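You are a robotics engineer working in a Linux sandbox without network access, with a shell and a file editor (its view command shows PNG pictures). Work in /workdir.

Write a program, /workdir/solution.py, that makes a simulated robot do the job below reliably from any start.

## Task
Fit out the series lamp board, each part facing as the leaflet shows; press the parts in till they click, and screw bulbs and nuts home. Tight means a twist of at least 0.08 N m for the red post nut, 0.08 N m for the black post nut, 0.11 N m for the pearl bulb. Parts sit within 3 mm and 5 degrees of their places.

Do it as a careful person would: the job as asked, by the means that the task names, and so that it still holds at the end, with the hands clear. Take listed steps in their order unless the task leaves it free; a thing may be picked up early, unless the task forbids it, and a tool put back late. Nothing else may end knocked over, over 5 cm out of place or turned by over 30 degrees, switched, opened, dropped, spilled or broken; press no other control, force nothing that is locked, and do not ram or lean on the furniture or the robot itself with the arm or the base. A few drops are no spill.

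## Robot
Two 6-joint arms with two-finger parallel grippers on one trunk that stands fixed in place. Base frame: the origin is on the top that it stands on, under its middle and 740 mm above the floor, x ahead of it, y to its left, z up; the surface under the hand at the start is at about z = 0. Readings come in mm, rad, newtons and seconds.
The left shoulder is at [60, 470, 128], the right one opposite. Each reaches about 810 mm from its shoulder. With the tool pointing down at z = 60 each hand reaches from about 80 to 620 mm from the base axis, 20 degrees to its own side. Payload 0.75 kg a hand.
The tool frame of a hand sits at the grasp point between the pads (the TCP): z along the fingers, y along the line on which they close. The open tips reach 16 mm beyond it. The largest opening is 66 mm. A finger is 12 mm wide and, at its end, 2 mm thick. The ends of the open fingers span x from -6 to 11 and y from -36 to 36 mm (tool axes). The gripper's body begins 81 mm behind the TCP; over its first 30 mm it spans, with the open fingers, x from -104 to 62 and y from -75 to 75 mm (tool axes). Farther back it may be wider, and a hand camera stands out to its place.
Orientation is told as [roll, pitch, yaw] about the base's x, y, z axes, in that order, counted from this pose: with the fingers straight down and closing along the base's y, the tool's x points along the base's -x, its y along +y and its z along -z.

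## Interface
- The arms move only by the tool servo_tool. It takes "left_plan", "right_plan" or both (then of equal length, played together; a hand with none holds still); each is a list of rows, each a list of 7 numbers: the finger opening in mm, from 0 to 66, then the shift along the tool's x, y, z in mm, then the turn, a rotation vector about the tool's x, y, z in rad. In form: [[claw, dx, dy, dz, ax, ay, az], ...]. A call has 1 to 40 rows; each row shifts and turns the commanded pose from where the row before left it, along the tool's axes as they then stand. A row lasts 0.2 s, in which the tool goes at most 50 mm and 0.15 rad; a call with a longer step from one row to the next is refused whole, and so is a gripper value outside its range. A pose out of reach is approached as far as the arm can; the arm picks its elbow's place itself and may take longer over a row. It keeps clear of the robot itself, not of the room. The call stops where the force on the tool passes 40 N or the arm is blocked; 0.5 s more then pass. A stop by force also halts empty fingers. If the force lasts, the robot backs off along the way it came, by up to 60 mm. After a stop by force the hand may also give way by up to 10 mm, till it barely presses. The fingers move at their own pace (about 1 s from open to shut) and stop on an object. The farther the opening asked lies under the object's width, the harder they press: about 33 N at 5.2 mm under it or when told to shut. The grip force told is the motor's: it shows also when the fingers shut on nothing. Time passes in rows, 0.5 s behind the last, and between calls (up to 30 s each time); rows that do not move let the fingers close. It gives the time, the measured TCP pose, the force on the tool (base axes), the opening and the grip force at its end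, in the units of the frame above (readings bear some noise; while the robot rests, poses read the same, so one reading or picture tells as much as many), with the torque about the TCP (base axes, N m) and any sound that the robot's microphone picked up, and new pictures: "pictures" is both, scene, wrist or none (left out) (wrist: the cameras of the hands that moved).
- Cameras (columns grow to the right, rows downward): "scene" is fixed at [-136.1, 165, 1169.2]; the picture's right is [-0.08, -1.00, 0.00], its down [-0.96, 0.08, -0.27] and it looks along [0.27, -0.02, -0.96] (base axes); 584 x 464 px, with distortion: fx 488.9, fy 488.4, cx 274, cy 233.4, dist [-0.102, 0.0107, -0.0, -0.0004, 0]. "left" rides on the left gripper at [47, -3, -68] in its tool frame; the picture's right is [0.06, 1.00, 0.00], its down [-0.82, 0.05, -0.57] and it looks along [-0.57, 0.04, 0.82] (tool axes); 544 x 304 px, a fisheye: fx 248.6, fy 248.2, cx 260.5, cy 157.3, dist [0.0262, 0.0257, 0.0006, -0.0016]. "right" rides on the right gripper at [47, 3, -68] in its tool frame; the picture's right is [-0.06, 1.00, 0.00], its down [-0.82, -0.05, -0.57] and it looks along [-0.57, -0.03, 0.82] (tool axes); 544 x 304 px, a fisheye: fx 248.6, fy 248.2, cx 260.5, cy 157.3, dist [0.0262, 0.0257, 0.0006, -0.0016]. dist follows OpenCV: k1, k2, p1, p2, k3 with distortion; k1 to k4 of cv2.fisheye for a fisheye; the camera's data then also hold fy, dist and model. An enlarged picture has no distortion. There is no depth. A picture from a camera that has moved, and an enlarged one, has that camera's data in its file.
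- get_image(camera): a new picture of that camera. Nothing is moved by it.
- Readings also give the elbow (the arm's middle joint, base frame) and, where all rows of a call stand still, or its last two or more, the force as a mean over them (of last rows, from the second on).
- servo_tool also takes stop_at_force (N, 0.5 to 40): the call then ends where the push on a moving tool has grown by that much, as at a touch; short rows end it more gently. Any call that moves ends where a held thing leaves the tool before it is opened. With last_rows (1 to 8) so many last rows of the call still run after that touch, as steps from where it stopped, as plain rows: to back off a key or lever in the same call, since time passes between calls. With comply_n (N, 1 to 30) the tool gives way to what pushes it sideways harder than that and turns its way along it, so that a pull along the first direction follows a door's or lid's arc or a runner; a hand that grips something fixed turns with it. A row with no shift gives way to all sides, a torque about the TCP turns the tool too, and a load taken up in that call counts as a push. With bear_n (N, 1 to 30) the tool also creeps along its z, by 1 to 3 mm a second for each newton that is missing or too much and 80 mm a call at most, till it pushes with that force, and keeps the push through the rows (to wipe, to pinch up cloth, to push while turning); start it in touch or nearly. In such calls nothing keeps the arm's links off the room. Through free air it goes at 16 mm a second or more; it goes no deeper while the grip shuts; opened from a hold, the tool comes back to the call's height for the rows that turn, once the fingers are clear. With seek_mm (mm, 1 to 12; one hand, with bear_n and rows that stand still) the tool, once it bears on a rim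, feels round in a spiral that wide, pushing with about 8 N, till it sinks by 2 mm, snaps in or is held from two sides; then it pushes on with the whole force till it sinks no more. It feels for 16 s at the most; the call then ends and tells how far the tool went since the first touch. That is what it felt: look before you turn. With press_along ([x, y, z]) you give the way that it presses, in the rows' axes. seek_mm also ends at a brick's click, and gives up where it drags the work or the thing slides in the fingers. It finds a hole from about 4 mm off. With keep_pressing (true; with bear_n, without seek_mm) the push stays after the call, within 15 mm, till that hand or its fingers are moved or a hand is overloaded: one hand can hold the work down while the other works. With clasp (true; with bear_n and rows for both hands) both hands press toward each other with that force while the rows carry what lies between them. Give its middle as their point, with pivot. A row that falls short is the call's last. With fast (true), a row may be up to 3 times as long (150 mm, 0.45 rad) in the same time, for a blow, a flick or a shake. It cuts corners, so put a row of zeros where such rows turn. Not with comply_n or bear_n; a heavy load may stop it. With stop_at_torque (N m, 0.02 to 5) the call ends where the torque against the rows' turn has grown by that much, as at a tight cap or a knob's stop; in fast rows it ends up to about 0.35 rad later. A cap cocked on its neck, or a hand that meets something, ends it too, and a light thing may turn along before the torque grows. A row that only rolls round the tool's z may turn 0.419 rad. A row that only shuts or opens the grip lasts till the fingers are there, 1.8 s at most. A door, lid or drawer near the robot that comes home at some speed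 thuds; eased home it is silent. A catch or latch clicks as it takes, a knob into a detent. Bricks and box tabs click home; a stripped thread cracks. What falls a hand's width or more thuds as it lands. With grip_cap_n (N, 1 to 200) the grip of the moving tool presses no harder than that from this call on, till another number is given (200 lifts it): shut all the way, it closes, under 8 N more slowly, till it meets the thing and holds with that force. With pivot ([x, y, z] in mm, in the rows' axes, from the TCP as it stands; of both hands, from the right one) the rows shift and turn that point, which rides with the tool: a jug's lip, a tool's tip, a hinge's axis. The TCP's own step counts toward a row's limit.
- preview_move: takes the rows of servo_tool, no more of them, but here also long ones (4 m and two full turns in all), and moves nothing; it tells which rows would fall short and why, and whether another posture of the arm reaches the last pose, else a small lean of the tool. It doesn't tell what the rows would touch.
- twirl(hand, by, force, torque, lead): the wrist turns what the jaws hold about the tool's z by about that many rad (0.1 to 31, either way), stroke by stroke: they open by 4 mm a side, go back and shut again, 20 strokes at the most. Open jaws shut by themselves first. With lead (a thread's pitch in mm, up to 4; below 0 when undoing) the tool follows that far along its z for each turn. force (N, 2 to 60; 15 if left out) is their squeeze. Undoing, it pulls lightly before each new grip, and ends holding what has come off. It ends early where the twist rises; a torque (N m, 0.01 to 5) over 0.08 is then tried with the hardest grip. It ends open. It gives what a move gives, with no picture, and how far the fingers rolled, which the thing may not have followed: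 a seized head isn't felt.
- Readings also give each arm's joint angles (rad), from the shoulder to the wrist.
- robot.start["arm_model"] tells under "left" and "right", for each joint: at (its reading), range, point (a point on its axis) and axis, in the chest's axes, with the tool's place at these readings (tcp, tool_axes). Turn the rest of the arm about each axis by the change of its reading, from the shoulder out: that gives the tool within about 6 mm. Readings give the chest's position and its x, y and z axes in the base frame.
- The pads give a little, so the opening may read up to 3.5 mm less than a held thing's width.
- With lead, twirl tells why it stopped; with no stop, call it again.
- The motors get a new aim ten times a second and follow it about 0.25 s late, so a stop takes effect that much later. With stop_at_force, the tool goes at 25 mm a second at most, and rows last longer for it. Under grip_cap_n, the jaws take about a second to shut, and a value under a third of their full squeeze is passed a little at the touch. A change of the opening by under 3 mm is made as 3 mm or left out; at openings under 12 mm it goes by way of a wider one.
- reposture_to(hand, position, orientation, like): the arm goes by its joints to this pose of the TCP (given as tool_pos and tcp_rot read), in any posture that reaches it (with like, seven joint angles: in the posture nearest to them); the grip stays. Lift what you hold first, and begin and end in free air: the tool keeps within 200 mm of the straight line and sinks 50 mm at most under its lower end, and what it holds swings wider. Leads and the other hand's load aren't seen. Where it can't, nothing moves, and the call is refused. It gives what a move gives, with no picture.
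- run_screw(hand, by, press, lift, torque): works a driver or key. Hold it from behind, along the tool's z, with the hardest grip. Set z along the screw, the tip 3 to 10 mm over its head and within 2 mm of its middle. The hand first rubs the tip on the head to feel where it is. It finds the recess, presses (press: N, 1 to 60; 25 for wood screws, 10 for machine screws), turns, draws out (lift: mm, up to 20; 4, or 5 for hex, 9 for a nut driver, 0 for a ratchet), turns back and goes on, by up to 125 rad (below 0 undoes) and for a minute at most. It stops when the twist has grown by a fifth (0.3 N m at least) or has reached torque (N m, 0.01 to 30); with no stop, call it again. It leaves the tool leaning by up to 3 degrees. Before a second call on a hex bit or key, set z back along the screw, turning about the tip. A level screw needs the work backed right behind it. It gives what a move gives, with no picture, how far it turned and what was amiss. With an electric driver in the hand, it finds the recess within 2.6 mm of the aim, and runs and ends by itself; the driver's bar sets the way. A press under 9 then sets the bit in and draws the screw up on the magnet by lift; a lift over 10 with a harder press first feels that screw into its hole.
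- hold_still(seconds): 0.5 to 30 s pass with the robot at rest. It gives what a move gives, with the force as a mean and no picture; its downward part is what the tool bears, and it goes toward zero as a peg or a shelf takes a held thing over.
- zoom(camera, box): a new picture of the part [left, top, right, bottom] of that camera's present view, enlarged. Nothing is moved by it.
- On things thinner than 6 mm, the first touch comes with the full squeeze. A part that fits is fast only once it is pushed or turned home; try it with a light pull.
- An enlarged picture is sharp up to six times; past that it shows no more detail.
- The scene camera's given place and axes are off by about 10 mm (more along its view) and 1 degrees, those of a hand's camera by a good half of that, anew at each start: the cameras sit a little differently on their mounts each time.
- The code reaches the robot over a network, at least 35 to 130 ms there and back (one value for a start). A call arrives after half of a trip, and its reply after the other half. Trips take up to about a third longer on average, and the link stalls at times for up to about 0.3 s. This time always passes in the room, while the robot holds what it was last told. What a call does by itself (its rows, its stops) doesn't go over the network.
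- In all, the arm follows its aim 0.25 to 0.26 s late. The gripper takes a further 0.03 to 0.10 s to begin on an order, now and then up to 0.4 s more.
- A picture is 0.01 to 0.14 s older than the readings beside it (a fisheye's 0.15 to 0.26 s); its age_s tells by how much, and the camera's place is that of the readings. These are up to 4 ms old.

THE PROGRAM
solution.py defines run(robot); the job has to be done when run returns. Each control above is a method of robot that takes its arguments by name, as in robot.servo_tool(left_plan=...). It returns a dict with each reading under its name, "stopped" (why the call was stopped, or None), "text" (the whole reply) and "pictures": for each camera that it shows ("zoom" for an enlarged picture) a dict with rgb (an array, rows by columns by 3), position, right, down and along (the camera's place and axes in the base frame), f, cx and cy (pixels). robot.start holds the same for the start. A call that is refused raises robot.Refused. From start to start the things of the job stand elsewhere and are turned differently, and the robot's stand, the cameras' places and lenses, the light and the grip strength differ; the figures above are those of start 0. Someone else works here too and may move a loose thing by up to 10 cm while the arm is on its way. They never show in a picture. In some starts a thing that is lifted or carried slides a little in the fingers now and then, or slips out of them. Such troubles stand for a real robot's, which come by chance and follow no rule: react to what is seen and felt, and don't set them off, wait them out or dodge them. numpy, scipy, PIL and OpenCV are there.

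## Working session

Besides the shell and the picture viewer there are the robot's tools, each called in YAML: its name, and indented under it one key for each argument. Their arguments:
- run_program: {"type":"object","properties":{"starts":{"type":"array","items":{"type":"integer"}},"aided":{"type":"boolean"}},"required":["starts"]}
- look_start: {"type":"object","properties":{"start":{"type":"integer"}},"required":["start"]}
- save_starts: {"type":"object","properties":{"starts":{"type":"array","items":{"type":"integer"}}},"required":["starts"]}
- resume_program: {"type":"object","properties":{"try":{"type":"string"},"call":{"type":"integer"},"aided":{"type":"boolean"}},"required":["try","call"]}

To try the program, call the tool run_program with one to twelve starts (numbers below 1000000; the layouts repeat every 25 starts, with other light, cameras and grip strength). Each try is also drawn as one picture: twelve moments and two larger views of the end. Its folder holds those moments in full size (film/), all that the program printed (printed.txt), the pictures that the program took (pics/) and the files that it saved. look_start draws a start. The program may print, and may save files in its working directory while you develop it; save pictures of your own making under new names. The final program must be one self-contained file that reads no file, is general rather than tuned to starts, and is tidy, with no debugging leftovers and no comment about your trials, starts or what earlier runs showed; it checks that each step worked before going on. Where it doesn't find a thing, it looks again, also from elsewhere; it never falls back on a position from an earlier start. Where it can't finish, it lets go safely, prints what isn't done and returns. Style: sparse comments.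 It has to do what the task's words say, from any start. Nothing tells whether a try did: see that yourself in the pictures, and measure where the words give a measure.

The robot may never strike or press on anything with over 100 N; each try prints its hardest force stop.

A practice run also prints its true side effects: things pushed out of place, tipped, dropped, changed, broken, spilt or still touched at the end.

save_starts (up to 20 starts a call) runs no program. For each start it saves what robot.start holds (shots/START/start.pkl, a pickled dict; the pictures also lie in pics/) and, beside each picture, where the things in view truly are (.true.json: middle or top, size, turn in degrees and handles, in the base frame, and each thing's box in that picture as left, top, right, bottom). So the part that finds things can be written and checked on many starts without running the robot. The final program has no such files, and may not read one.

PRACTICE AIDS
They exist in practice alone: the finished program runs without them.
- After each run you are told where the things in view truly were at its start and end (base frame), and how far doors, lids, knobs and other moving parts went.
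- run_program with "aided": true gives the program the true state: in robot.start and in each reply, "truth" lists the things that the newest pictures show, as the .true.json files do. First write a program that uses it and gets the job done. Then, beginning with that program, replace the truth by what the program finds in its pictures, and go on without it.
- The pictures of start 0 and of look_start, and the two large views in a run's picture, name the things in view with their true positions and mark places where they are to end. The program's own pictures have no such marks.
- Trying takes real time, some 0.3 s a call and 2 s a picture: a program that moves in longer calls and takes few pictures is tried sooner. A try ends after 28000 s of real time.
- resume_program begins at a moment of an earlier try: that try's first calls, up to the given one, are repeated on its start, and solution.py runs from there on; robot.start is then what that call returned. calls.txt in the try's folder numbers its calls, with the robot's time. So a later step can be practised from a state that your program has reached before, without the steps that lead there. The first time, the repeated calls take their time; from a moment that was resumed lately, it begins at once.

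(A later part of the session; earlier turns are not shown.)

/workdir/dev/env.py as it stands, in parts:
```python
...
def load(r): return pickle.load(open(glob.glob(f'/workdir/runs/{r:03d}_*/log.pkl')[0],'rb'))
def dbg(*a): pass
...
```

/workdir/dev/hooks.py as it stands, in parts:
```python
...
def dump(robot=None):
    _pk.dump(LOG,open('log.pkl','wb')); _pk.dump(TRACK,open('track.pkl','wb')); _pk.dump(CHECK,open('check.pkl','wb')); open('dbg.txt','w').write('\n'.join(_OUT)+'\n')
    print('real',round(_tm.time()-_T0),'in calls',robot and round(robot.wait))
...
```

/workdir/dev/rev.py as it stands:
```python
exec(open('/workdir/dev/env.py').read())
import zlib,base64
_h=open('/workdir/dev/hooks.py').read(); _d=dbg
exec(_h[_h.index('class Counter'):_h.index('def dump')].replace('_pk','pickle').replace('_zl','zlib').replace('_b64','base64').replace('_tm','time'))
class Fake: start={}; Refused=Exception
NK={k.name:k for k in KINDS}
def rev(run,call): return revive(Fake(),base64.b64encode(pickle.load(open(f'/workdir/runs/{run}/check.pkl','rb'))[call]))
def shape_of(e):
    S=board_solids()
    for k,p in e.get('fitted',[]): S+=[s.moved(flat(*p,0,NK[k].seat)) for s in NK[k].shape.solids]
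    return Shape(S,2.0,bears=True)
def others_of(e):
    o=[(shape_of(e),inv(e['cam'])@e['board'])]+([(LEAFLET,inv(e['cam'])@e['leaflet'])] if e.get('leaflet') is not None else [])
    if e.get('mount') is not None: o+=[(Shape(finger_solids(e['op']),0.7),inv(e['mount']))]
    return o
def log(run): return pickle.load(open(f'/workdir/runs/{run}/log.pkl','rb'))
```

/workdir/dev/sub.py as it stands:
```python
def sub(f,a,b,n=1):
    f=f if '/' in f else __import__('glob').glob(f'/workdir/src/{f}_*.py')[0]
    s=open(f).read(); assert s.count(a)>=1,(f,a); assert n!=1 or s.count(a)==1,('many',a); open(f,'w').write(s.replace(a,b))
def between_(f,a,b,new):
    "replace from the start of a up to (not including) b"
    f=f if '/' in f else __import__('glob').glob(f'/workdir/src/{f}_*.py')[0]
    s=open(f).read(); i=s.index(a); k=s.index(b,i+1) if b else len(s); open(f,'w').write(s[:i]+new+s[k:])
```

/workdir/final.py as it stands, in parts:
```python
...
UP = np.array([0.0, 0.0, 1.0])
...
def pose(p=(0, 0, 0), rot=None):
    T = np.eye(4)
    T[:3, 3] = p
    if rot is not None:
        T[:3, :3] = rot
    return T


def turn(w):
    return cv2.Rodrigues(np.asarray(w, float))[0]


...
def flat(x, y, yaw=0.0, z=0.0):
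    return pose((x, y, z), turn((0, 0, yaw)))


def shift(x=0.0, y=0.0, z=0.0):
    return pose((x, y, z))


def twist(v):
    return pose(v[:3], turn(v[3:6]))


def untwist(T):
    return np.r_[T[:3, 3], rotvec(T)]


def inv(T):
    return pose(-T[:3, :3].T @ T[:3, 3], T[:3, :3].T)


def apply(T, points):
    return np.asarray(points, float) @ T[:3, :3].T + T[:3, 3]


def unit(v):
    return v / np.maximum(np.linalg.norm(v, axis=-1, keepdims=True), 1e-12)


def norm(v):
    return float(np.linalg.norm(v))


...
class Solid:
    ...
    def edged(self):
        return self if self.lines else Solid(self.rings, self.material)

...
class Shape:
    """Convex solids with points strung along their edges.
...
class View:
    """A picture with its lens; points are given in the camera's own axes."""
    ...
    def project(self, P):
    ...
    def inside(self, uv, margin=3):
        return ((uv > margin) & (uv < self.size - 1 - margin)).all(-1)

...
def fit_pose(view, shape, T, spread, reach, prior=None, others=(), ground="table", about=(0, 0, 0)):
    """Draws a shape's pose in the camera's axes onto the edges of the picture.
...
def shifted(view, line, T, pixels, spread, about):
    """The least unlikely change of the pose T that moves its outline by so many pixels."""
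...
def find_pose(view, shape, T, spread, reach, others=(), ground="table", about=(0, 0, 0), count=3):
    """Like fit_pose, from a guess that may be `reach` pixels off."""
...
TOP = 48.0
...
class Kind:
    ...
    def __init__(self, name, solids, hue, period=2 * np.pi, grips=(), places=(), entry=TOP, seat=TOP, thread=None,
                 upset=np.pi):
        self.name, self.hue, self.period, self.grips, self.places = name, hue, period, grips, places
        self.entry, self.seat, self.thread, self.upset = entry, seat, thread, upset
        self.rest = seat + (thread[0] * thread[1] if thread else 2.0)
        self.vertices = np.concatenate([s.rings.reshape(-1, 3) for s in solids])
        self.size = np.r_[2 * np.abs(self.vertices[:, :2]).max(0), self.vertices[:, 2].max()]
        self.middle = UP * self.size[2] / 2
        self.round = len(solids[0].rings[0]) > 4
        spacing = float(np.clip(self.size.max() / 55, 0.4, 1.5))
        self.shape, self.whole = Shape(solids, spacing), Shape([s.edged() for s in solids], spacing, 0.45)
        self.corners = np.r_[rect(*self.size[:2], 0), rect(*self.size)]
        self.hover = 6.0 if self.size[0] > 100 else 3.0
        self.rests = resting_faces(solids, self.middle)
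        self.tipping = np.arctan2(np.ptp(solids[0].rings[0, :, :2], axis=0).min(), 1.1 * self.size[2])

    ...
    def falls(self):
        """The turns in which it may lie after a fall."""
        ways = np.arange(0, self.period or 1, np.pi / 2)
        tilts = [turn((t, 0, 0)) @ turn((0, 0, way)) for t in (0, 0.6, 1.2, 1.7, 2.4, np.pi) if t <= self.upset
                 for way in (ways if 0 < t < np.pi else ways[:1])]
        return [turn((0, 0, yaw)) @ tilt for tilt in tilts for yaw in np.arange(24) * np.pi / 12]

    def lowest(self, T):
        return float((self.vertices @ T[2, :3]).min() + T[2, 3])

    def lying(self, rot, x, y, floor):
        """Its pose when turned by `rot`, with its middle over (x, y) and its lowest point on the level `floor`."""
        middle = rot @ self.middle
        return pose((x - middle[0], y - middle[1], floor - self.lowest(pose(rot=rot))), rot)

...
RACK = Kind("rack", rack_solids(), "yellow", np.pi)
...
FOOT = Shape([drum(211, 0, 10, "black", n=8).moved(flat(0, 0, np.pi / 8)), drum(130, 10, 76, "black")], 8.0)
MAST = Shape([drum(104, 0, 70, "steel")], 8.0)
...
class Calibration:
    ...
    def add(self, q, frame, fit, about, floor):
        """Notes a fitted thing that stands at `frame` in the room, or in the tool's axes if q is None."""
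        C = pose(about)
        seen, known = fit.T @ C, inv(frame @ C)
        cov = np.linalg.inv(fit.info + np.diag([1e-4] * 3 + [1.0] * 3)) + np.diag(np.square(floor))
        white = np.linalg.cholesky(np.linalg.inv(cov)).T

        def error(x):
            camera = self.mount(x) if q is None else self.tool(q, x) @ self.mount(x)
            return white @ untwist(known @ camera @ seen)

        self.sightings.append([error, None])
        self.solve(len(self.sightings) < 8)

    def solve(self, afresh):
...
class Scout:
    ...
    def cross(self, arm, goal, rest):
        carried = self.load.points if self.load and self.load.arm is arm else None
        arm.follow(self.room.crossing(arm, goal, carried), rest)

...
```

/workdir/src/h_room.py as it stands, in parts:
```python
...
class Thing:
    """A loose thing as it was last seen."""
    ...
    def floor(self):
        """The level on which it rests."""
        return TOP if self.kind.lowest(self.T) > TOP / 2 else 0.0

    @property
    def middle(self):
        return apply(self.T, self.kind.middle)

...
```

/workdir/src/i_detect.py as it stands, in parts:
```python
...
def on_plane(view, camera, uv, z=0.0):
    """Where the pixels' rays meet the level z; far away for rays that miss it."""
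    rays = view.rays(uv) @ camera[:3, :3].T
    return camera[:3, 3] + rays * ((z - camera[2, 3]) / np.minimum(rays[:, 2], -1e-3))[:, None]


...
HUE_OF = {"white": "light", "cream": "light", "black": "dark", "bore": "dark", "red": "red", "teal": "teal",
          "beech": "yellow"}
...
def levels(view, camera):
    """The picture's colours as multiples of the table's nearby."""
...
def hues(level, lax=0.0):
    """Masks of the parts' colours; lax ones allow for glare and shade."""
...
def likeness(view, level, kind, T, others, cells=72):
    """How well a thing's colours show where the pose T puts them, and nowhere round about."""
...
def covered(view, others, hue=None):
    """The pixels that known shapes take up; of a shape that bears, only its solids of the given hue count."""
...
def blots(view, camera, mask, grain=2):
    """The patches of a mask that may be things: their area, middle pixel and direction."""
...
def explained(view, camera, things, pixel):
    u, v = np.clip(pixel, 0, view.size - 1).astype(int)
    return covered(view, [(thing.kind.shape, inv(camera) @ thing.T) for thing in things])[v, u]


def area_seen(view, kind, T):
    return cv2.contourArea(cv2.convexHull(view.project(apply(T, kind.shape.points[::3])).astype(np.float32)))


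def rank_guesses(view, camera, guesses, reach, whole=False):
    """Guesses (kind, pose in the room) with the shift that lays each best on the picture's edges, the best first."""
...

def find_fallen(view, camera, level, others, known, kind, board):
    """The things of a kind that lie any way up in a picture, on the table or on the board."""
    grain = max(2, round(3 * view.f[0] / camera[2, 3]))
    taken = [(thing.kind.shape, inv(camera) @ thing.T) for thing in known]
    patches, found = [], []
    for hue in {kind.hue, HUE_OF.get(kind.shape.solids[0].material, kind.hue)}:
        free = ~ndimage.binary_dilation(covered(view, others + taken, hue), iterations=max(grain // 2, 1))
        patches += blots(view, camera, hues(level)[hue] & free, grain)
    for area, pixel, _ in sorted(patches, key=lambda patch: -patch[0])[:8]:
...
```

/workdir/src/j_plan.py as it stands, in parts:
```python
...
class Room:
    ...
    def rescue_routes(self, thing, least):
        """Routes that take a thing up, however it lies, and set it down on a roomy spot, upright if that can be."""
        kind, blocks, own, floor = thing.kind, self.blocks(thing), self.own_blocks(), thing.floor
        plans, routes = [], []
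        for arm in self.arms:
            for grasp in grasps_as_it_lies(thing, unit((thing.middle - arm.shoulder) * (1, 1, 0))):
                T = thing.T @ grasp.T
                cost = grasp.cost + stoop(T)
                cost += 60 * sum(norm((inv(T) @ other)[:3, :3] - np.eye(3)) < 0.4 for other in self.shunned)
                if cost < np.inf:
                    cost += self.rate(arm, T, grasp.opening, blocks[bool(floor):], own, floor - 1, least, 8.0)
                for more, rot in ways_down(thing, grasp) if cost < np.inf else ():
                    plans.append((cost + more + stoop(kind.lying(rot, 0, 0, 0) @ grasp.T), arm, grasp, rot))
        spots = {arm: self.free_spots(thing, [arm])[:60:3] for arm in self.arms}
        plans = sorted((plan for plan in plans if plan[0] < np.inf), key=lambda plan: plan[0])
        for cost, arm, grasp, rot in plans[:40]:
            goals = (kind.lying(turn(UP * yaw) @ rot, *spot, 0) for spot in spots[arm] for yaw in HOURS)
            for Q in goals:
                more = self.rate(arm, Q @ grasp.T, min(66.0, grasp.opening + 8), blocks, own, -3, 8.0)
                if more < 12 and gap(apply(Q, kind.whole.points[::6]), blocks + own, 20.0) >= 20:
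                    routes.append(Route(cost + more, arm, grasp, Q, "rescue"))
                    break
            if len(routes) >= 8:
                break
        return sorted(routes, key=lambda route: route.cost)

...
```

View /workdir/pics/m.png

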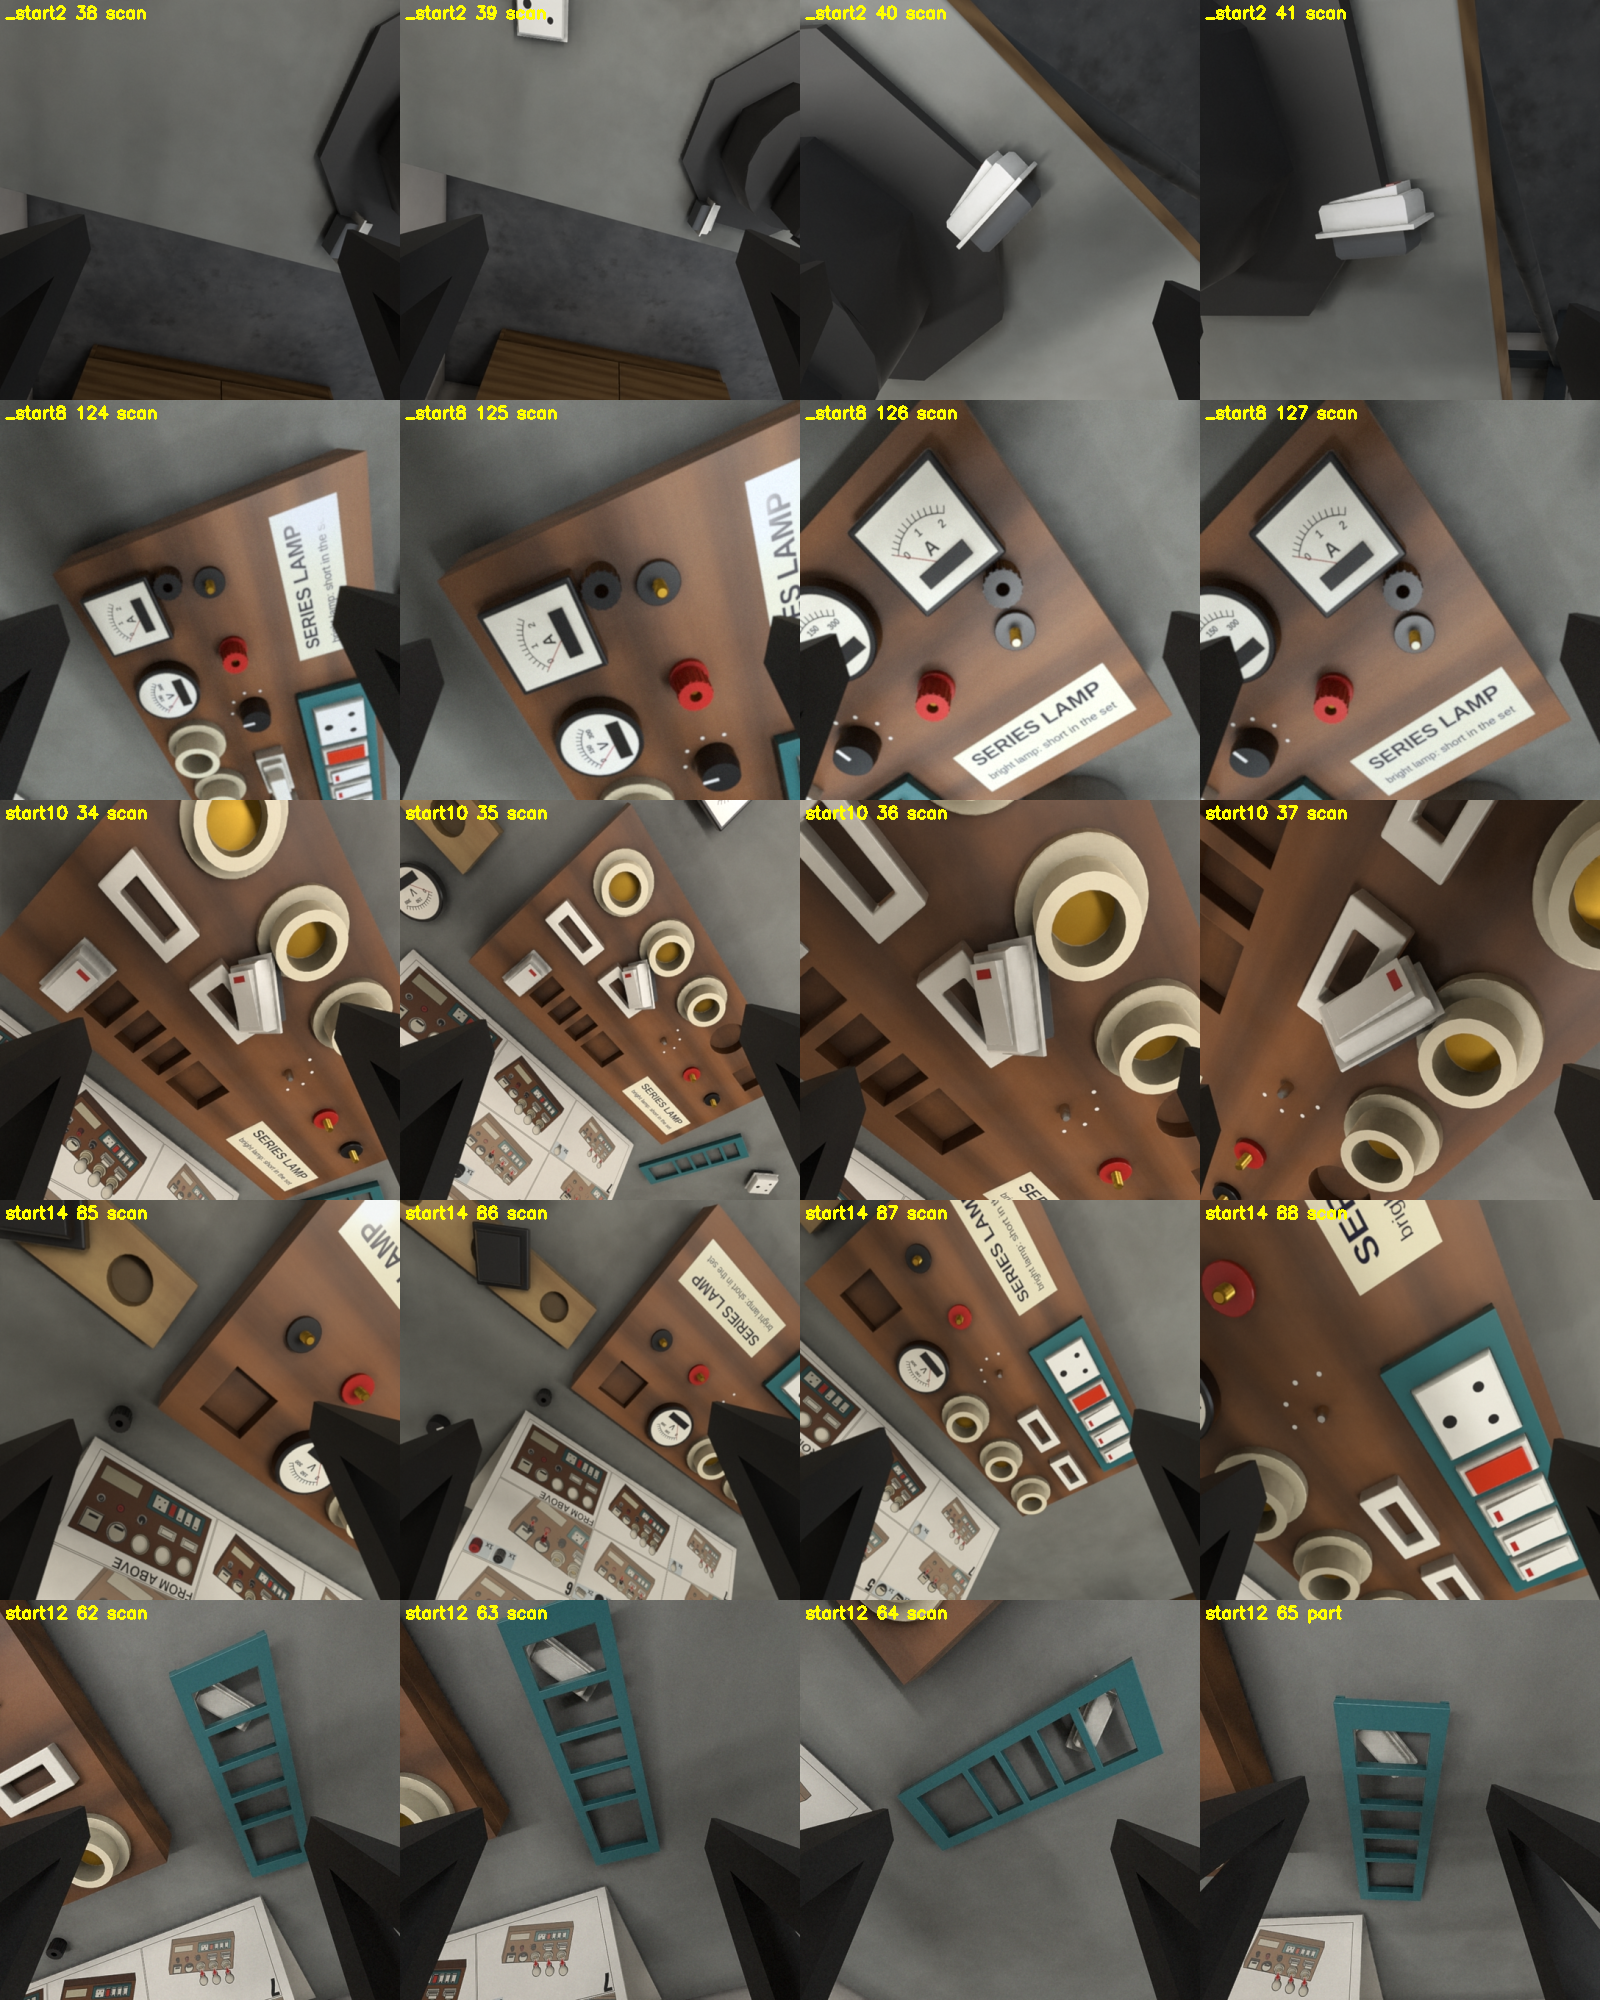

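```bash
cd /workdir && sed -n '/^class Fit/,/^def likely_shifts/p' src/c_view.py; sed -n '/def note_things/,/def survey/p' src/k_job.py; cat dev/sub.py; grep -n "\.floor\|standing" src/*.py | cut -c1-170
```

```text
class Fit:
    def __init__(self, T, score=0.0, count=0, info=None):
        self.T, self.score, self.count = T, score, count
        self.info = np.zeros((6, 6)) if info is None else info


def fit_pose(view, shape, T, spread, reach, prior=None, others=(), ground="table", about=(0, 0, 0)):
    """Draws a shape's pose in the camera's axes onto the edges of the picture.

    `spread` tells how far it may lie from `prior` along and about the shape's own axes, through the point `about`.
    """
    C = pose(about)
    Ci = inv(C)
    prior = T if prior is None else prior
    stiff = np.diag(1 / np.square(spread))
    reach, last = max(reach, 3.0), False
    while True:
        line = Outline(view, shape, T, others, ground)
        if len(line) < 12:
            return Fit(T)
        line.search(view, T, reach)
        J = np.stack([line.moved(view, T @ C @ twist(d) @ Ci) for d in np.diag(NUDGE)], 1) / NUDGE
        away = untwist(Ci @ inv(prior) @ T @ C)
        x = np.zeros(6)
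        for blur in np.geomspace(reach / 2, max(reach / 6, 0.8), 8):
            r, w = line.misfit(J @ x, blur)
            # Neighbouring points share their errors, so they count as fewer.
            w = w / (max(blur, 1.0) ** 2 * max(1.0, len(line) / 150))
            info = (J.T * w) @ J
            x = x + np.linalg.solve(info + stiff, J.T @ (w * r) - stiff @ (away + x))
        T = T @ C @ twist(x) @ Ci
        if last:
            score = (line.support(view, T) * line.trust).sum() / line.trust.sum()
            return Fit(T, float(score), len(line), info)
        last = reach <= 3.0
        reach = max(3.0, reach * 0.5)


def likely_shifts(view, line, T, reach, count=3):
    def note_things(self, eye, view):
        """Notes the new things in a picture, and hints of where the part sought may lie."""
        room, camera, others = self.room, eye.camera, self.fixed_shapes(eye)
        keep("scan", view, cam=eye.camera, eye=eye.name, board=room.board, leaflet=room.leaflet,
             op=getattr(eye, "opening", 0), mount=eye.calibration.mount() if eye is not self.scene else None,
             things=[(t.kind.name, t.T, t.quality) for t in room.things], fitted=[(k.name, p) for k, p in room.fitted])
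        level = levels(view, camera)
        for thing in find_things(view, camera, level, others, self.trusted(0.68)):
            if thing.quality > 0.52 and room.is_table(thing.middle):
                self.note(thing)
        if self.missing:
            hints = find_fallen(view, camera, level, others, self.trusted(0.6), self.sought, room.board)
            dbg("    hints", eye.name, [(round(t.quality, 2), t.middle.round().tolist()) for t in hints])
            self.hints += [hint for hint in hints if room.is_table(hint.middle)]

    def scan(self, eye, spot, radius):
        """Looks round a spot of the table; gives the cells of the table that need no further look."""
        view = eye.look(around(spot, radius))
        self.note_things(eye, view)
        pixels = view.project(apply(inv(eye.camera), CELLS))
        clear = ~covered(view, self.fixed_shapes(eye))
        if eye is self.scene:
            level = levels(view, eye.camera)
            clear &= (np.abs(level - 0.98) < 0.2).all(2)
        clear = cv2.erode(clear.astype(np.uint8), np.ones((9, 9) if eye is self.scene else (41, 41)))
        u, v = np.moveaxis(np.clip(pixels, 0, view.size - 1).astype(int), -1, 0)
        return view.inside(pixels, 30) & (clear[v, u] > 0)

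    def scan_by_hand(self, spot, turned=0.0, height=370.0):
        """Looks at a spot from high up and aslant, since dark things glare when seen from straight above."""
        arm = min(self.arms, key=lambda arm: norm(arm.shoulder[:2] - spot[:2]) - 40 * (arm is self.working))
        foot, over = arm.shoulder * (1, 1, 0), height - spot[2]
        for swing in turned + np.array([0, 0.7, -0.7, 1.4, -1.4, 2.0, -2.0]) if abs(turned) < 1 else (turned, -turned):
            yaw = bearing(spot - foot) + np.clip(swing, -2.2, 2.2)
            eye = apply(flat(*spot[:2], yaw), (-0.32 * over, 0, 0))
            if norm(eye - foot) > 190 and norm(eye) > 210 and eye[0] > 0:
                break
        eye = foot + unit(eye - foot) * np.clip(norm(eye - foot), 190, 560 - 0.43 * height)
        eye[0] = max(eye[0], np.sqrt(max(210 ** 2 - eye[1] ** 2, 0)))
        for z in height + np.arange(0, 200, 25):
            T = gaze(eye + z * UP, spot, yaw, arm.calibration.mount())
            if gap(apply(arm.within_reach(T), hand_points(66.0)), self.room.blocks() + self.room.own_blocks()) > 20:
                break
        arm.claw = 66.0
        self.travel(arm, T)
        return self.scan(arm, spot, 0.5 * over - 15 * (over < 220))

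    def examine(self, hint):
        """Looks closely where the part sought seems to lie; it has to be plain, or the same from two sides."""
        seen = []
        for k, turned in enumerate((0.0, 1.3, -1.3)):
            earlier = list(self.hints)
            self.scan_by_hand(hint.middle, turned, hint.floor + 190 + 0.4 * hint.kind.size[0])
            near = [new for new in self.hints[len(earlier):] if norm(new.middle - hint.middle) < 40]
            self.hints = earlier + [new for new in self.hints[len(earlier):] if new.quality > 0.55 and new not in near]
            if not self.missing or (k and not seen and not near):
                break
            if near:
                hint = max(near, key=lambda new: new.quality)
                same = [old for old in seen
                        if norm(old.middle - hint.middle) < 8 and abs(old.T[:3, 2] @ hint.T[:3, 2]) > 0.9]
                if hint.quality > 0.68 or same:
                    best = max(same + [hint], key=lambda thing: thing.quality)
                    return self.note(Thing(best.kind, levelled(best.T, 0.0) if best.standing else best.T))
                seen.append(hint)
        self.mistaken.append(hint.middle)

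    def follow_hints(self, least, count):
        for _ in range(count):
            self.hints = [hint for hint in self.hints if all(norm(hint.middle - spot) > 18 for spot in self.mistaken)]
            self.hints.sort(key=lambda hint: hint.quality)
            if self.missing and self.hints and self.hints[-1].quality > least:
                self.examine(self.hints.pop())
        if not self.missing:
            self.hints = []

    def search(self, spot, heights=(270.0, 400.0)):
        """Looks for the part that has gone astray: round a spot first, then on the board and all over the table."""
        for middle, height in [(spot, height) for height in heights] + [(self.room.board[:3, 3], 400.0)]:
            self.follow_hints(0.5, 2)
            if self.missing:
                self.scan_by_hand(middle * (1, 1, 0), height=height)
        self.follow_hints(0.3, 3)
        if self.missing:
            self.survey([self.sought])

    def survey(self, kinds, turned=0.0):
def sub(f,a,b,n=1):
    f=f if '/' in f else __import__('glob').glob(f'/workdir/src/{f}_*.py')[0]
    s=open(f).read(); assert s.count(a)>=1,(f,a); assert n!=1 or s.count(a)==1,('many',a); open(f,'w').write(s.replace(a,b))
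def between_(f,a,b,new):
    "replace from the start of a up to (not including) b"
    f=f if '/' in f else __import__('glob').glob(f'/workdir/src/{f}_*.py')[0]
    s=open(f).read(); i=s.index(a); k=s.index(b,i+1) if b else len(s); open(f,'w').write(s[:i]+new+s[k:])
src/h_room.py:83:    def standing(self):
src/h_room.py:85:        return self.T[2, 2] > 0.99 and not self.floor
src/i_detect.py:196:    """The things standing on the table in a picture, but for those already known there."""
src/j_plan.py:59:            rise = max(0.0, thing.floor + 2 - apply(T, tips[tips[:, 2] > 0])[:, 2].min())
src/j_plan.py:71:    ways = [(0 if thing.standing else 550, thing.T[:3, :3])]
src/j_plan.py:72:    if abs(up[1]) < 0.6 and not thing.standing:
src/j_plan.py:128:        """The cost of standing at T: infinite where the arm can't, or where the hand would touch something."""
src/j_plan.py:231:        kind, blocks, own, floor = thing.kind, self.blocks(thing), self.own_blocks(), thing.floor
src/k_job.py:232:            self.scan_by_hand(hint.middle, turned, hint.floor + 190 + 0.4 * hint.kind.size[0])
src/k_job.py:243:                    return self.note(Thing(best.kind, levelled(best.T, 0.0) if best.standing else best.T))
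src/l_work.py:51:        things = [thing for thing in things if not thing.standing] or things
src/l_work.py:52:        if things[0].standing:
```

```bash
cd /workdir && python3 - <<'E'
exec(open('dev/sub.py').read())
sub('d','''    def lying(self, rot, x, y, floor):''','''    def rocked(self, up, level=UP):
        """How far its corners are lifted when the direction `up` of its own axes is upright in place of `level`."""
        return float(np.ptp(self.corners @ (up - level)))

    def lying(self, rot, x, y, floor):''')
sub('d','''        self.shape, self.whole = Shape(solids, spacing), Shape([s.edged() for s in solids], spacing, 0.45)
''','''        self.shape = Shape(solids, spacing, bears=not places)
        self.whole = Shape([s.edged() for s in solids], spacing, 0.45)
''')
sub('h','''        return TOP if self.kind.lowest(self.T) > TOP / 2 else 0.0
''','''        return min((0.0, RACK.size[2], TOP), key=lambda z: abs(z - self.kind.lowest(self.T)))
''')
sub('h',"return self.T[2, 2] > 0.99 and not self.floor","return self.T[2, 2] > 0.99 and self.kind.rocked(self.T[2, :3]) < 10 and not self.floor")
sub('j',"blocks[bool(floor):]","blocks[floor == TOP:]")
between_('i','def find_fallen',None,'''def floor_at(view, camera, others, pixel):
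    """The level of the table, or of the shape that would bear a thing seen at this pixel."""
    for shape, T in others:
        *half, top = shape.solids[0].rings[-1, 0]
        over = apply(inv(camera @ T), on_plane(view, camera, pixel, top + 10)[0])
        if shape.bears and (np.abs(over[:2]) < np.add(half, 2)).all():
            return top
    return 0.0


def laid_flat(kind, P):
    """The pose P with the nearest face of the thing level, or None if it lies aslant."""
    up, level = P[2, :3], -kind.rests[(kind.rests @ P[2, :3]).argmin()]
    if up @ level > 0.98 and kind.rocked(up, level) < 12:
        return P @ pose(kind.middle, turn(np.cross(level, up))) @ pose(-kind.middle)


def find_fallen(view, camera, level, others, known, kind):
    """The things of a kind that lie any way up in a picture: on the table, the board or the rack."""
    grain = max(2, round(3 * view.f[0] / camera[2, 3]))
    others = others + [(thing.kind.shape, inv(camera) @ thing.T) for thing in known]
    patches, found = [], []
    for hue in {kind.hue, HUE_OF.get(kind.shape.solids[0].material, kind.hue)}:
        free = ~ndimage.binary_dilation(covered(view, others, hue), iterations=max(grain // 2, 1))
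        patches += blots(view, camera, hues(level)[hue] & free, grain)
    for area, pixel, _ in sorted(patches, key=lambda patch: -patch[0])[:8]:
        floor = floor_at(view, camera, others, pixel)
        x, y, _ = on_plane(view, camera, pixel, floor + 0.6 * kind.size.min())[0]
        share = area / area_seen(view, kind, inv(camera) @ flat(x, y, 0, floor))
        if explained(view, camera, found, pixel) or not 0.15 < share < 6:
            continue
        guesses = [(kind, kind.lying(rot, x, y, floor)) for rot in kind.falls()]
        spread, things = np.array([10, 10, 10, 0.25, 0.25, 0.25]), []
        for _, _, T, line, pixels, coarse in rank_guesses(view, camera, guesses, 0.3 * kind.size.max() + 4, True)[:20]:
            start = shifted(view, line, T, pixels, spread * [1, 1, 1, 0.1, 0.1, 0.1], kind.middle)
            fit = fit_pose(view, kind.whole, start, spread, 3.0 * coarse + 2, T, others, about=kind.middle)
            if fit.score > 0.3:
                quality = fit.score * (0.2 + 0.8 * likeness(view, level, kind, fit.T, others))
                P = laid_flat(kind, camera @ fit.T)
                things.append(Thing(kind, camera @ fit.T, 0.8 * quality) if P is None else Thing(kind, P, quality))
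        thing = max(things, key=lambda thing: thing.quality, default=None)
        if thing and thing.quality > 0.3:
            ray, high = thing.middle - camera[:3, 3], kind.lowest(thing.T) - floor
            if abs(high) < 6 or not floor:
                thing.T = shift(*-ray * high / ray[2]) @ thing.T
            found.append(thing)
    return found


def cross_check(guess, sights):
    """A thing as the pictures of several sights (view, camera, levels, known shapes) show it together."""
    kind, C = guess.kind, pose(guess.kind.middle)
    P, unsteady = guess.T @ C, np.array([1.5] * 3 + [0.03] * 3)
    for scale in (6, 2, 1):
        fits = [find_pose(view, kind.whole, inv(camera) @ P @ inv(C), scale * unsteady,
                          2.5 * scale * view.f[0] / norm((camera - P)[:3, 3]), others, about=kind.middle)
                for view, camera, _, others in sights]
        moves = [untwist(inv(P) @ sight[1] @ fit.T @ C) for sight, fit in zip(sights, fits)]
        weights = [fit.weight(unsteady) * (fit.score > 0.3) for fit in fits]
        step = np.linalg.solve(sum(weights) + np.diag((8 * unsteady) ** -2), sum(map(np.dot, weights, moves)))
        P = P @ twist(step)
    scores = [fit.score * np.exp(-(move - step) @ W @ (move - step) / 18) for fit, move, W in zip(fits, moves, weights)]
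    like = max(likeness(view, level, kind, fit.T, others) for (view, _, level, others), fit in zip(sights, fits))
    return Thing(kind, P @ inv(C), sorted(scores)[-2] * (0.2 + 0.8 * like))
''')
sub('c','''        self.info = np.zeros((6, 6)) if info is None else info
''','''        self.info = np.zeros((6, 6)) if info is None else info

    def weight(self, floor):
        """The inverse of its covariance, with errors as large as `floor` added."""
        return np.linalg.inv(np.linalg.inv(self.info + np.diag([1e-4] * 3 + [1.0] * 3)) + np.diag(np.square(floor)))
''')
sub('f','''        cov = np.linalg.inv(fit.info + np.diag([1e-4] * 3 + [1.0] * 3)) + np.diag(np.square(floor))
        white = np.linalg.cholesky(np.linalg.inv(cov)).T
''','''        white = np.linalg.cholesky(fit.weight(floor)).T
''')
E
tail -c 300 src_bak11/i_detect.py; head -3 src/j_plan.py; cat dev/env.py | head -30; nproc
cat > dev/t60.py <<'E'
# hints + cross checks over all search episodes of the given runs
exec(open('/workdir/dev/rev.py').read())
import re,multiprocessing as mp,os
cv2.setNumThreads(1)
def sight_of(e,sh):
    v=View(e['pic']); cam=e['cam']; o=others_of(e)
    o+=[(MAST,inv(cam)@shift(*((sh[0]+sh[1])/2-(60,0,0))[:2]))]+[(FOOT,inv(cam)@shift(*s[:2])) for s in sh]
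    return v,cam,levels(v,cam),o
def episodes(run):
    s=open(f'/workdir/runs/{run}/dbg.txt').read(); L=log(run); out=[]
    for sec in s.split('\n== ')[1:]:
        name=sec.split(' (')[0]
        for m in re.finditer(r'\n\s+look (\d+)',sec):
            n=int(m.group(1))+1; ns=[]
            while n<len(L) and L[n]['tag']=='scan' and len(ns)<24: ns.append(n); n+=1
            if ns and name in NK: out.append((run,name,ns))
    return out
def work(ep):
    run,name,ns=ep; L=log(run); kind=NK[name]; C=pickle.load(open(f'/workdir/runs/{run}/check.pkl','rb')); j=rev(run,min(C)); sh=[a.shoulder for a in j.arms]
    res=[]
    for n in ns:
        e=L[n]; S=sight_of(e,sh); known=[Thing(NK[k],T,q) for k,T,q in e['things'] if q>0.6]
        res.append((n,e['eye'],e['cam'],[(h.T,h.quality) for h in find_fallen(*S,known,kind)]))
    nxt=L[ns[-1]+1] if ns[-1]+1<len(L) else {}
    return ep,res,nxt.get('P') if nxt.get('tag') in('near','part') else None
if __name__=='__main__':
    runs=[os.path.basename(d) for a in sys.argv[1:] for d in sorted(glob.glob(f'/workdir/runs/{a}*'))]
    eps=[e for r in runs for e in episodes(r)]; print(len(eps),sum(len(e[2]) for e in eps))
    with mp.Pool(4) as p: R=p.map(work,eps,1)
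    pickle.dump(R,open('/tmp/t60.pkl','wb'))
E
time python3 dev/t60.py 040_
```

```text
ault=None)
        if thing and thing.quality > 0.3:
            ray, high = thing.middle - camera[:3, 3], kind.lowest(thing.T) - floor
            if abs(high) < 6 or not over_board:
                thing.T = shift(*-ray * high / ray[2]) @ thing.T
            found.append(thing)
    return found


# ---------------------------------------------------------------- choosing grasps and ways

HOURS = np.arange(12) * np.pi / 6
import glob,pickle,sys,json,time
from scipy.optimize import least_squares
for f in sorted(glob.glob('/workdir/src/[a-y]_*.py')): exec(compile(open(f).read(),f,'exec'))
exec(open('/workdir/dev/dims.py').read()); exec(open('/workdir/dev/mont.py').read().split("if __name__")[0])
np.set_printoptions(suppress=True,linewidth=160,precision=2)
def load(r): return pickle.load(open(glob.glob(f'/workdir/runs/{r:03d}_*/log.pkl')[0],'rb'))
def dbg(*a): pass
def keep(*a,**k): return 0
def deg(v): return np.asarray(v)*[1,1,1,57.3,57.3,57.3]
exec(open('/workdir/dev/truth.py').read())
BOARD=Shape(board_solids(),2.0)
KD=dict(zip(('switch','pilot','socket','cover','voltmeter','ammeter','knob','fuse','red nut','black nut','bulb','rack'),KINDS)); SHAPES={k:v.shape for k,v in KD.items()}; KN={v:k for k,v in KD.items()}
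def runs(r,s=None): return sorted(glob.glob(f'/workdir/runs/{r:03d}_start*'))
def loadpic(f):
    d=json.load(open(f[:-4]+'.json')); d['rgb']=np.array(Image.open(f).convert('RGB')); return d
def dbg_heard(r): pass
2
74 242
real	5m0.629s
user	9m10.558s
sys	0m7.184s
```

```bash
cd /workdir && cat > dev/t61.py <<'E'
exec(open('/workdir/dev/t60.py').read().split("if __name__")[0])
R=pickle.load(open('/tmp/t60.pkl','rb'))
def check(r):
    (run,name,ns),res,P=r; L=log(run); kind=NK[name]; C=pickle.load(open(f'/workdir/runs/{run}/check.pkl','rb')); sh=[a.shoulder for a in rev(run,min(C)).arms]
    out=[]; done=[]
    for n,eye,cam,hs in res:
        for T,q in hs:
            h=Thing(kind,T,q)
            close=[]
            for m,ey,c,_ in res:
                v=View(L[m]['pic']); u=v.project(apply(inv(c),h.middle)); d=c[:3,3]-h.middle
                if ey!='scene' and norm(d)<270+0.4*kind.size[0] and v.inside(u,150) and all(norm(unit(d)-unit(o[1]))>0.12 for o in close): close.append((m,d))
            if len(close)<2: continue
            S=[sight_of(L[m],sh) for m,_ in close[:3]]; t0=time.time()
            t=cross_check(h,S)
            out.append((n,q,h.middle.round(),[m for m,_ in close[:3]],t.quality,t.middle.round(),round(np.degrees(np.arccos(t.T[2,2]))),round(kind.lowest(t.T),1),None if P is None else round(norm(apply(P,kind.middle)-t.middle)),round(time.time()-t0,1),t.T))
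    return r[0],out
with mp.Pool(2) as p: O=p.map(check,R,1)
pickle.dump(O,open('/tmp/t61.pkl','wb'))
for ep,out in O:
    if out: print(ep[0],ep[1],ep[2][0],len(ep[2]))
    for o in out: print('   ',o[0],'q %.2f'%o[1],o[2],o[3],'-> %.2f'%o[4],*o[5:-1])
E
time python3 dev/t61.py
```

```text
040_start1 switch module 23 3
    23 q 0.59 [320. 270.  13.] [23, 24, 25] -> 0.54 [320. 271.  14.] 69 -0.3 1 0.7
    24 q 0.55 [321. 270.  13.] [23, 24, 25] -> 0.54 [320. 271.  14.] 69 -0.3 1 0.7
    25 q 0.52 [320. 271.  13.] [23, 24, 25] -> 0.54 [320. 271.  14.] 69 -0.3 1 0.7
040_start1 switch module 30 3
    30 q 0.55 [321. 424.  13.] [30, 32] -> 0.52 [321. 424.  14.] 69 0.0 1 0.4
    31 q 0.53 [321. 424.  13.] [30, 32] -> 0.52 [321. 424.  14.] 69 0.0 1 0.4
    32 q 0.53 [321. 424.  13.] [30, 32] -> 0.52 [321. 424.  14.] 69 0.0 1 0.3
040_start1 pilot lamp module 66 13
    71 q 0.73 [  8. 189.  13.] [77, 78] -> 0.57 [ 11. 190.  14.] 101 1.3 2 0.3
    77 q 0.58 [ 11. 190.  13.] [77, 78] -> 0.59 [ 11. 190.  14.] 101 1.3 2 0.3
    78 q 0.61 [ 10. 190.  13.] [77, 78] -> 0.57 [ 11. 190.  14.] 101 1.3 2 0.4
040_start1 pilot lamp module 83 3
    83 q 0.59 [ 20. 199.  13.] [83, 85] -> 0.56 [ 20. 199.  15.] 101 1.6 3 0.4
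    84 q 0.58 [ 20. 199.  13.] [83, 85] -> 0.56 [ 20. 199.  15.] 101 1.6 3 0.3
    85 q 0.59 [ 19. 199.  13.] [83, 85] -> 0.56 [ 20. 199.  15.] 101 1.6 3 0.4
040_start1 pilot lamp module 90 3
    90 q 0.59 [ 20. 199.  13.] [90, 92] -> 0.56 [ 19. 199.  15.] 101 1.7 3 0.3
    91 q 0.59 [ 19. 199.  13.] [90, 92] -> 0.56 [ 19. 199.  15.] 101 1.7 2 0.3
    92 q 0.60 [ 19. 198.  13.] [90, 92] -> 0.56 [ 19. 199.  15.] 101 1.8 2 0.3
040_start1 pilot lamp module 97 3
    97 q 0.60 [ 20. 200.  13.] [97, 99] -> 0.56 [ 19. 200.  15.] 101 1.8 3 0.3
    98 q 0.58 [ 19. 199.  13.] [97, 99] -> 0.55 [ 20. 200.  15.] 101 2.0 3 0.2
    99 q 0.60 [ 18. 199.  13.] [97, 99] -> 0.55 [ 20. 200.  15.] 101 2.0 3 0.2
040_start1 pilot lamp module 104 3
    104 q 0.60 [ 21. 220.  13.] [104, 106] -> 0.57 [ 21. 220.  15.] 101 1.5 3 0.4
    105 q 0.58 [ 20. 220.  13.] [104, 106] -> 0.57 [ 20. 220.  15.] 101 1.5 2 0.4
    106 q 0.60 [ 19. 219.  13.] [104, 106] -> 0.57 [ 21. 220.  15.] 101 1.6 3 0.5
040_start1 fuse carrier 163 4
    163 q 0.58 [343. 214.  77.] [163, 165, 166] -> 0.43 [343. 215.  77.] 1 62.7 2 2.2
    164 q 0.45 [347. 198.  51.] [163, 165, 166] -> 0.07 [348. 199.  45.] 56 22.2 35 2.0
    165 q 0.46 [343. 215.  76.] [163, 165, 166] -> 0.43 [343. 215.  77.] 1 62.8 2 2.1
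    166 q 0.43 [344. 215.  79.] [163, 165, 166] -> 0.35 [343. 215.  78.] 4 62.9 2 1.9
040_start10 switch module 34 24
    35 q 0.59 [326.   5.  78.] [34, 37] -> 0.09 [326.   4.  74.] 54 51.2 None 1.0
    35 q 0.49 [581. 327.  21.] [39, 40] -> 0.03 [581. 327.  21.] 108 0.0 None 1.0
040_start12 cover plate 62 3
    62 q 0.50 [420. 291.  22.] [62, 63, 64] -> 0.64 [419. 292.  22.] 11 0.0 18 0.7
    63 q 0.51 [419. 292.  22.] [62, 63, 64] -> 0.64 [419. 292.  22.] 11 0.0 18 0.7
    64 q 0.51 [419. 292.  22.] [62, 63, 64] -> 0.64 [419. 292.  22.] 11 0.0 18 0.4
040_start14 switch module 33 3
    33 q 0.68 [186.  42.  12.] [33, 35] -> 0.63 [186.  42.  14.] 101 1.3 2 0.5
    34 q 0.59 [186.  41.  12.] [33, 35] -> 0.63 [186.  42.  14.] 101 1.3 2 0.4
    35 q 0.68 [186.  41.  12.] [33, 35] -> 0.63 [186.  42.  14.] 101 1.3 2 0.4
040_start14 switch module 40 3
    40 q 0.62 [160.  57.  12.] [40, 42] -> 0.61 [160.  57.  13.] 100 0.2 1 0.2
    41 q 0.58 [160.  57.  12.] [40, 42] -> 0.61 [160.  57.  13.] 100 0.2 1 0.2
    42 q 0.68 [159.  57.  12.] [40, 42] -> 0.61 [160.  57.  13.] 100 0.2 1 0.2
040_start14 ammeter 85 24
    86 q 0.42 [ 352. -173.   24.] [93, 94, 95] -> 0.28 [ 360. -175.   31.] 86 5.6 None 0.9
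    86 q 0.43 [296.   4.  72.] [88, 89, 90] -> 0.09 [296.   4.  72.] 90 48.0 None 1.2
    88 q 0.32 [305.  33.  81.] [88, 89, 90] -> 0.17 [307.  30.  38.] 87 11.4 None 1.2
    89 q 0.58 [412.  -4.  71.] [91, 92] -> 0.19 [405. -21.  62.] 73 37.5 None 0.8
    93 q 0.38 [ 394. -167.   23.] [85, 93, 95] -> 0.06 [ 397. -174.   21.] 89 -3.7 None 0.7
    94 q 0.38 [ 349. -166.   23.] [93, 94, 95] -> 0.33 [ 361. -174.   31.] 85 5.7 None 0.9
    99 q 0.53 [-57. 426.  28.] [106, 107] -> 0.38 [-58. 421.  28.] 79 2.5 None 0.5
    103 q 0.56 [389. 593.  28.] [104, 105] -> 0.01 [389. 593.  28.] 121 0.0 None 0.6
040_start17 switch module 31 3
    31 q 0.64 [318. 322.  12.] [31, 33] -> 0.62 [318. 322.  13.] 102 0.9 2 0.3
    32 q 0.63 [319. 322.  12.] [31, 33] -> 0.63 [318. 322.  13.] 102 0.9 2 0.3
    33 q 0.75 [319. 323.  12.] [31, 33] -> 0.53 [318. 323.  14.] 104 1.0 2 0.3
040_start17 switch module 38 3
    38 q 0.59 [222. 260.  12.] [38, 40] -> 0.57 [221. 261.  14.] 101 1.4 2 0.3
    39 q 0.58 [222. 261.  12.] [38, 40] -> 0.57 [221. 261.  14.] 101 1.4 2 0.3
    40 q 0.81 [222. 261.  12.] [38, 40] -> 0.57 [221. 261.  14.] 101 1.4 2 0.3
040_start17 red nut 169 3
    169 q 0.57 [314.  -0.  46.] [169, 170, 171] -> 0.53 [316.   1.  49.] 88 40.0 9 0.7
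    170 q 0.52 [315.   2.  48.] [169, 170, 171] -> 0.43 [316.   2.  50.] 87 40.8 7 0.8
    171 q 0.76 [314.   4.  56.] [169, 170, 171] -> 0.45 [316.   1.  49.] 88 40.7 8 0.6
040_start2 switch module 38 24
    39 q 0.71 [116. 571.  12.] [40, 41] -> 0.64 [118. 570.  12.] 101 -0.3 None 0.3
    41 q 0.68 [118. 570.  12.] [40, 41] -> 0.64 [118. 570.  12.] 101 -0.3 None 0.3
040_start4 ammeter 73 3
    73 q 0.62 [ 495. -124.   13.] [74, 75] -> 0.30 [ 498. -120.    4.] 176 -10.8 10 0.7
    74 q 0.55 [ 496. -123.   13.] [74, 75] -> 0.31 [ 498. -120.    3.] 179 -10.1 11 0.7
    75 q 0.44 [ 496. -125.   13.] [74, 75] -> 0.30 [ 498. -120.    4.] 176 -10.8 10 0.7
040_start4 ammeter 80 3
    80 q 0.61 [ 139. -120.   24.] [80, 82] -> 0.54 [ 137. -120.   20.] 91 -4.7 5 0.5
    81 q 0.62 [ 139. -117.   24.] [80, 82] -> 0.57 [ 138. -120.   20.] 90 -4.1 4 0.3
    82 q 0.72 [ 138. -121.   24.] [80, 82] -> 0.57 [ 138. -120.   20.] 90 -4.1 4 0.3
040_start4 black nut 128 4
    129 q 0.68 [ 356. -299.    8.] [130, 131] -> 0.29 [ 359. -298.    1.] 101 -8.7 7 0.4
    130 q 0.50 [ 359. -299.    8.] [130, 131] -> 0.41 [ 357. -302.   21.] 88 11.9 13 0.5
    131 q 0.58 [ 358. -301.    8.] [130, 131] -> 0.26 [ 357. -304.   26.] 90 17.5 18 0.4
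040_start4 black nut 137 4
    137 q 0.58 [ 298. -302.    8.] [137, 139, 140] -> 0.28 [ 297. -303.   19.] 105 8.0 10 0.5
    138 q 0.54 [ 298. -302.    8.] [137, 139, 140] -> 0.39 [ 297. -303.   15.] 101 5.3 7 0.5
    139 q 0.36 [ 299. -304.   12.] [137, 139, 140] -> 0.27 [ 298. -302.    8.] 35 -3.7 2 0.7
    140 q 0.61 [ 299. -301.    8.] [137, 139, 140] -> 0.37 [ 298. -303.   17.] 104 6.7 9 0.5
040_start5 switch module 38 3
    38 q 0.59 [293.   5.  61.] [38, 39, 40] -> 0.56 [293.   5.  61.] 67 46.8 1 0.7
    39 q 0.54 [293.   5.  61.] [38, 39, 40] -> 0.56 [293.   5.  61.] 67 46.8 1 0.5
    40 q 0.57 [292.   6.  61.] [38, 39, 40] -> 0.56 [293.   5.  61.] 67 46.8 1 0.5
040_start5 cover plate 66 3
    66 q 0.50 [329.  84.  59.] [66, 68] -> 0.62 [328.  86.  62.] 13 50.5 2 0.4
    67 q 0.49 [328.  85.  59.] [66, 68] -> 0.62 [328.  86.  62.] 13 50.5 2 0.4
    68 q 0.56 [328.  86.  60.] [66, 68] -> 0.62 [328.  86.  62.] 13 50.5 2 0.3
040_start8 black nut 124 24
    124 q 0.58 [ 234. -101.   57.] [124, 126] -> 0.37 [ 235. -101.   54.] 11 43.1 None 0.3
    124 q 0.45 [283.   9.  60.] [135, 136] -> 0.11 [283.   9.  60.] 54 48.0 None 0.4
    125 q 0.62 [ 234. -101.   57.] [124, 126] -> 0.36 [ 235. -101.   53.] 11 42.4 None 0.2
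    128 q 0.49 [ 233. -102.   57.] [124, 126] -> 0.34 [ 234. -101.   56.] 2 46.3 None 0.3
    128 q 0.48 [261. 158.  54.] [130, 131, 132] -> 0.09 [261. 158.  54.] 46 41.5 None 0.6
    129 q 0.71 [ 235. -101.   57.] [124, 126] -> 0.27 [ 235. -101.   57.] 6 47.0 None 0.3
    130 q 0.46 [246. 182.  68.] [130, 131, 132] -> 0.26 [246. 196.  67.] 97 57.2 None 0.8
    131 q 0.56 [295. 208.  71.] [133, 134] -> 0.03 [295. 208.  71.] 90 63.0 None 0.3
    131 q 0.36 [302. 172.  60.] [130, 131, 133] -> 0.29 [304. 171.  55.] 122 43.6 None 0.4
    132 q 0.50 [290. 152.  46.] [130, 131, 133] -> 0.00 [296. 160.  42.] 73 30.9 None 0.4
    138 q 0.77 [ 234. -101.   57.] [124, 126] -> 0.33 [ 234. -100.   54.] 2 44.7 None 0.2
    139 q 0.45 [246. 182.  59.] [130, 131, 132] -> 0.27 [247. 193.  66.] 86 57.2 None 0.8
    139 q 0.54 [265.  10.  60.] [135, 136] -> 0.22 [256. -14.  60.] 58 47.7 None 0.4
    142 q 0.54 [285.  12.  59.] [135, 136] -> 0.12 [285.  12.  59.] 67 48.0 None 0.4
    142 q 0.74 [ 233. -102.   57.] [124, 126] -> 0.28 [ 235. -102.   58.] 6 48.4 None 0.2
    143 q 0.44 [242. 169.  69.] [130, 131, 132] -> 0.15 [242. 185.  71.] 70 59.8 None 0.8
    143 q 0.52 [268.  14.  53.] [135, 136] -> 0.22 [268.  16.  75.] 97 65.5 None 0.3
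    147 q 0.74 [ 235. -102.   57.] [124, 126] -> 0.28 [ 235. -102.   58.] 6 48.2 None 0.2
real	0m44.887s
user	1m13.522s
sys	0m3.794s
```

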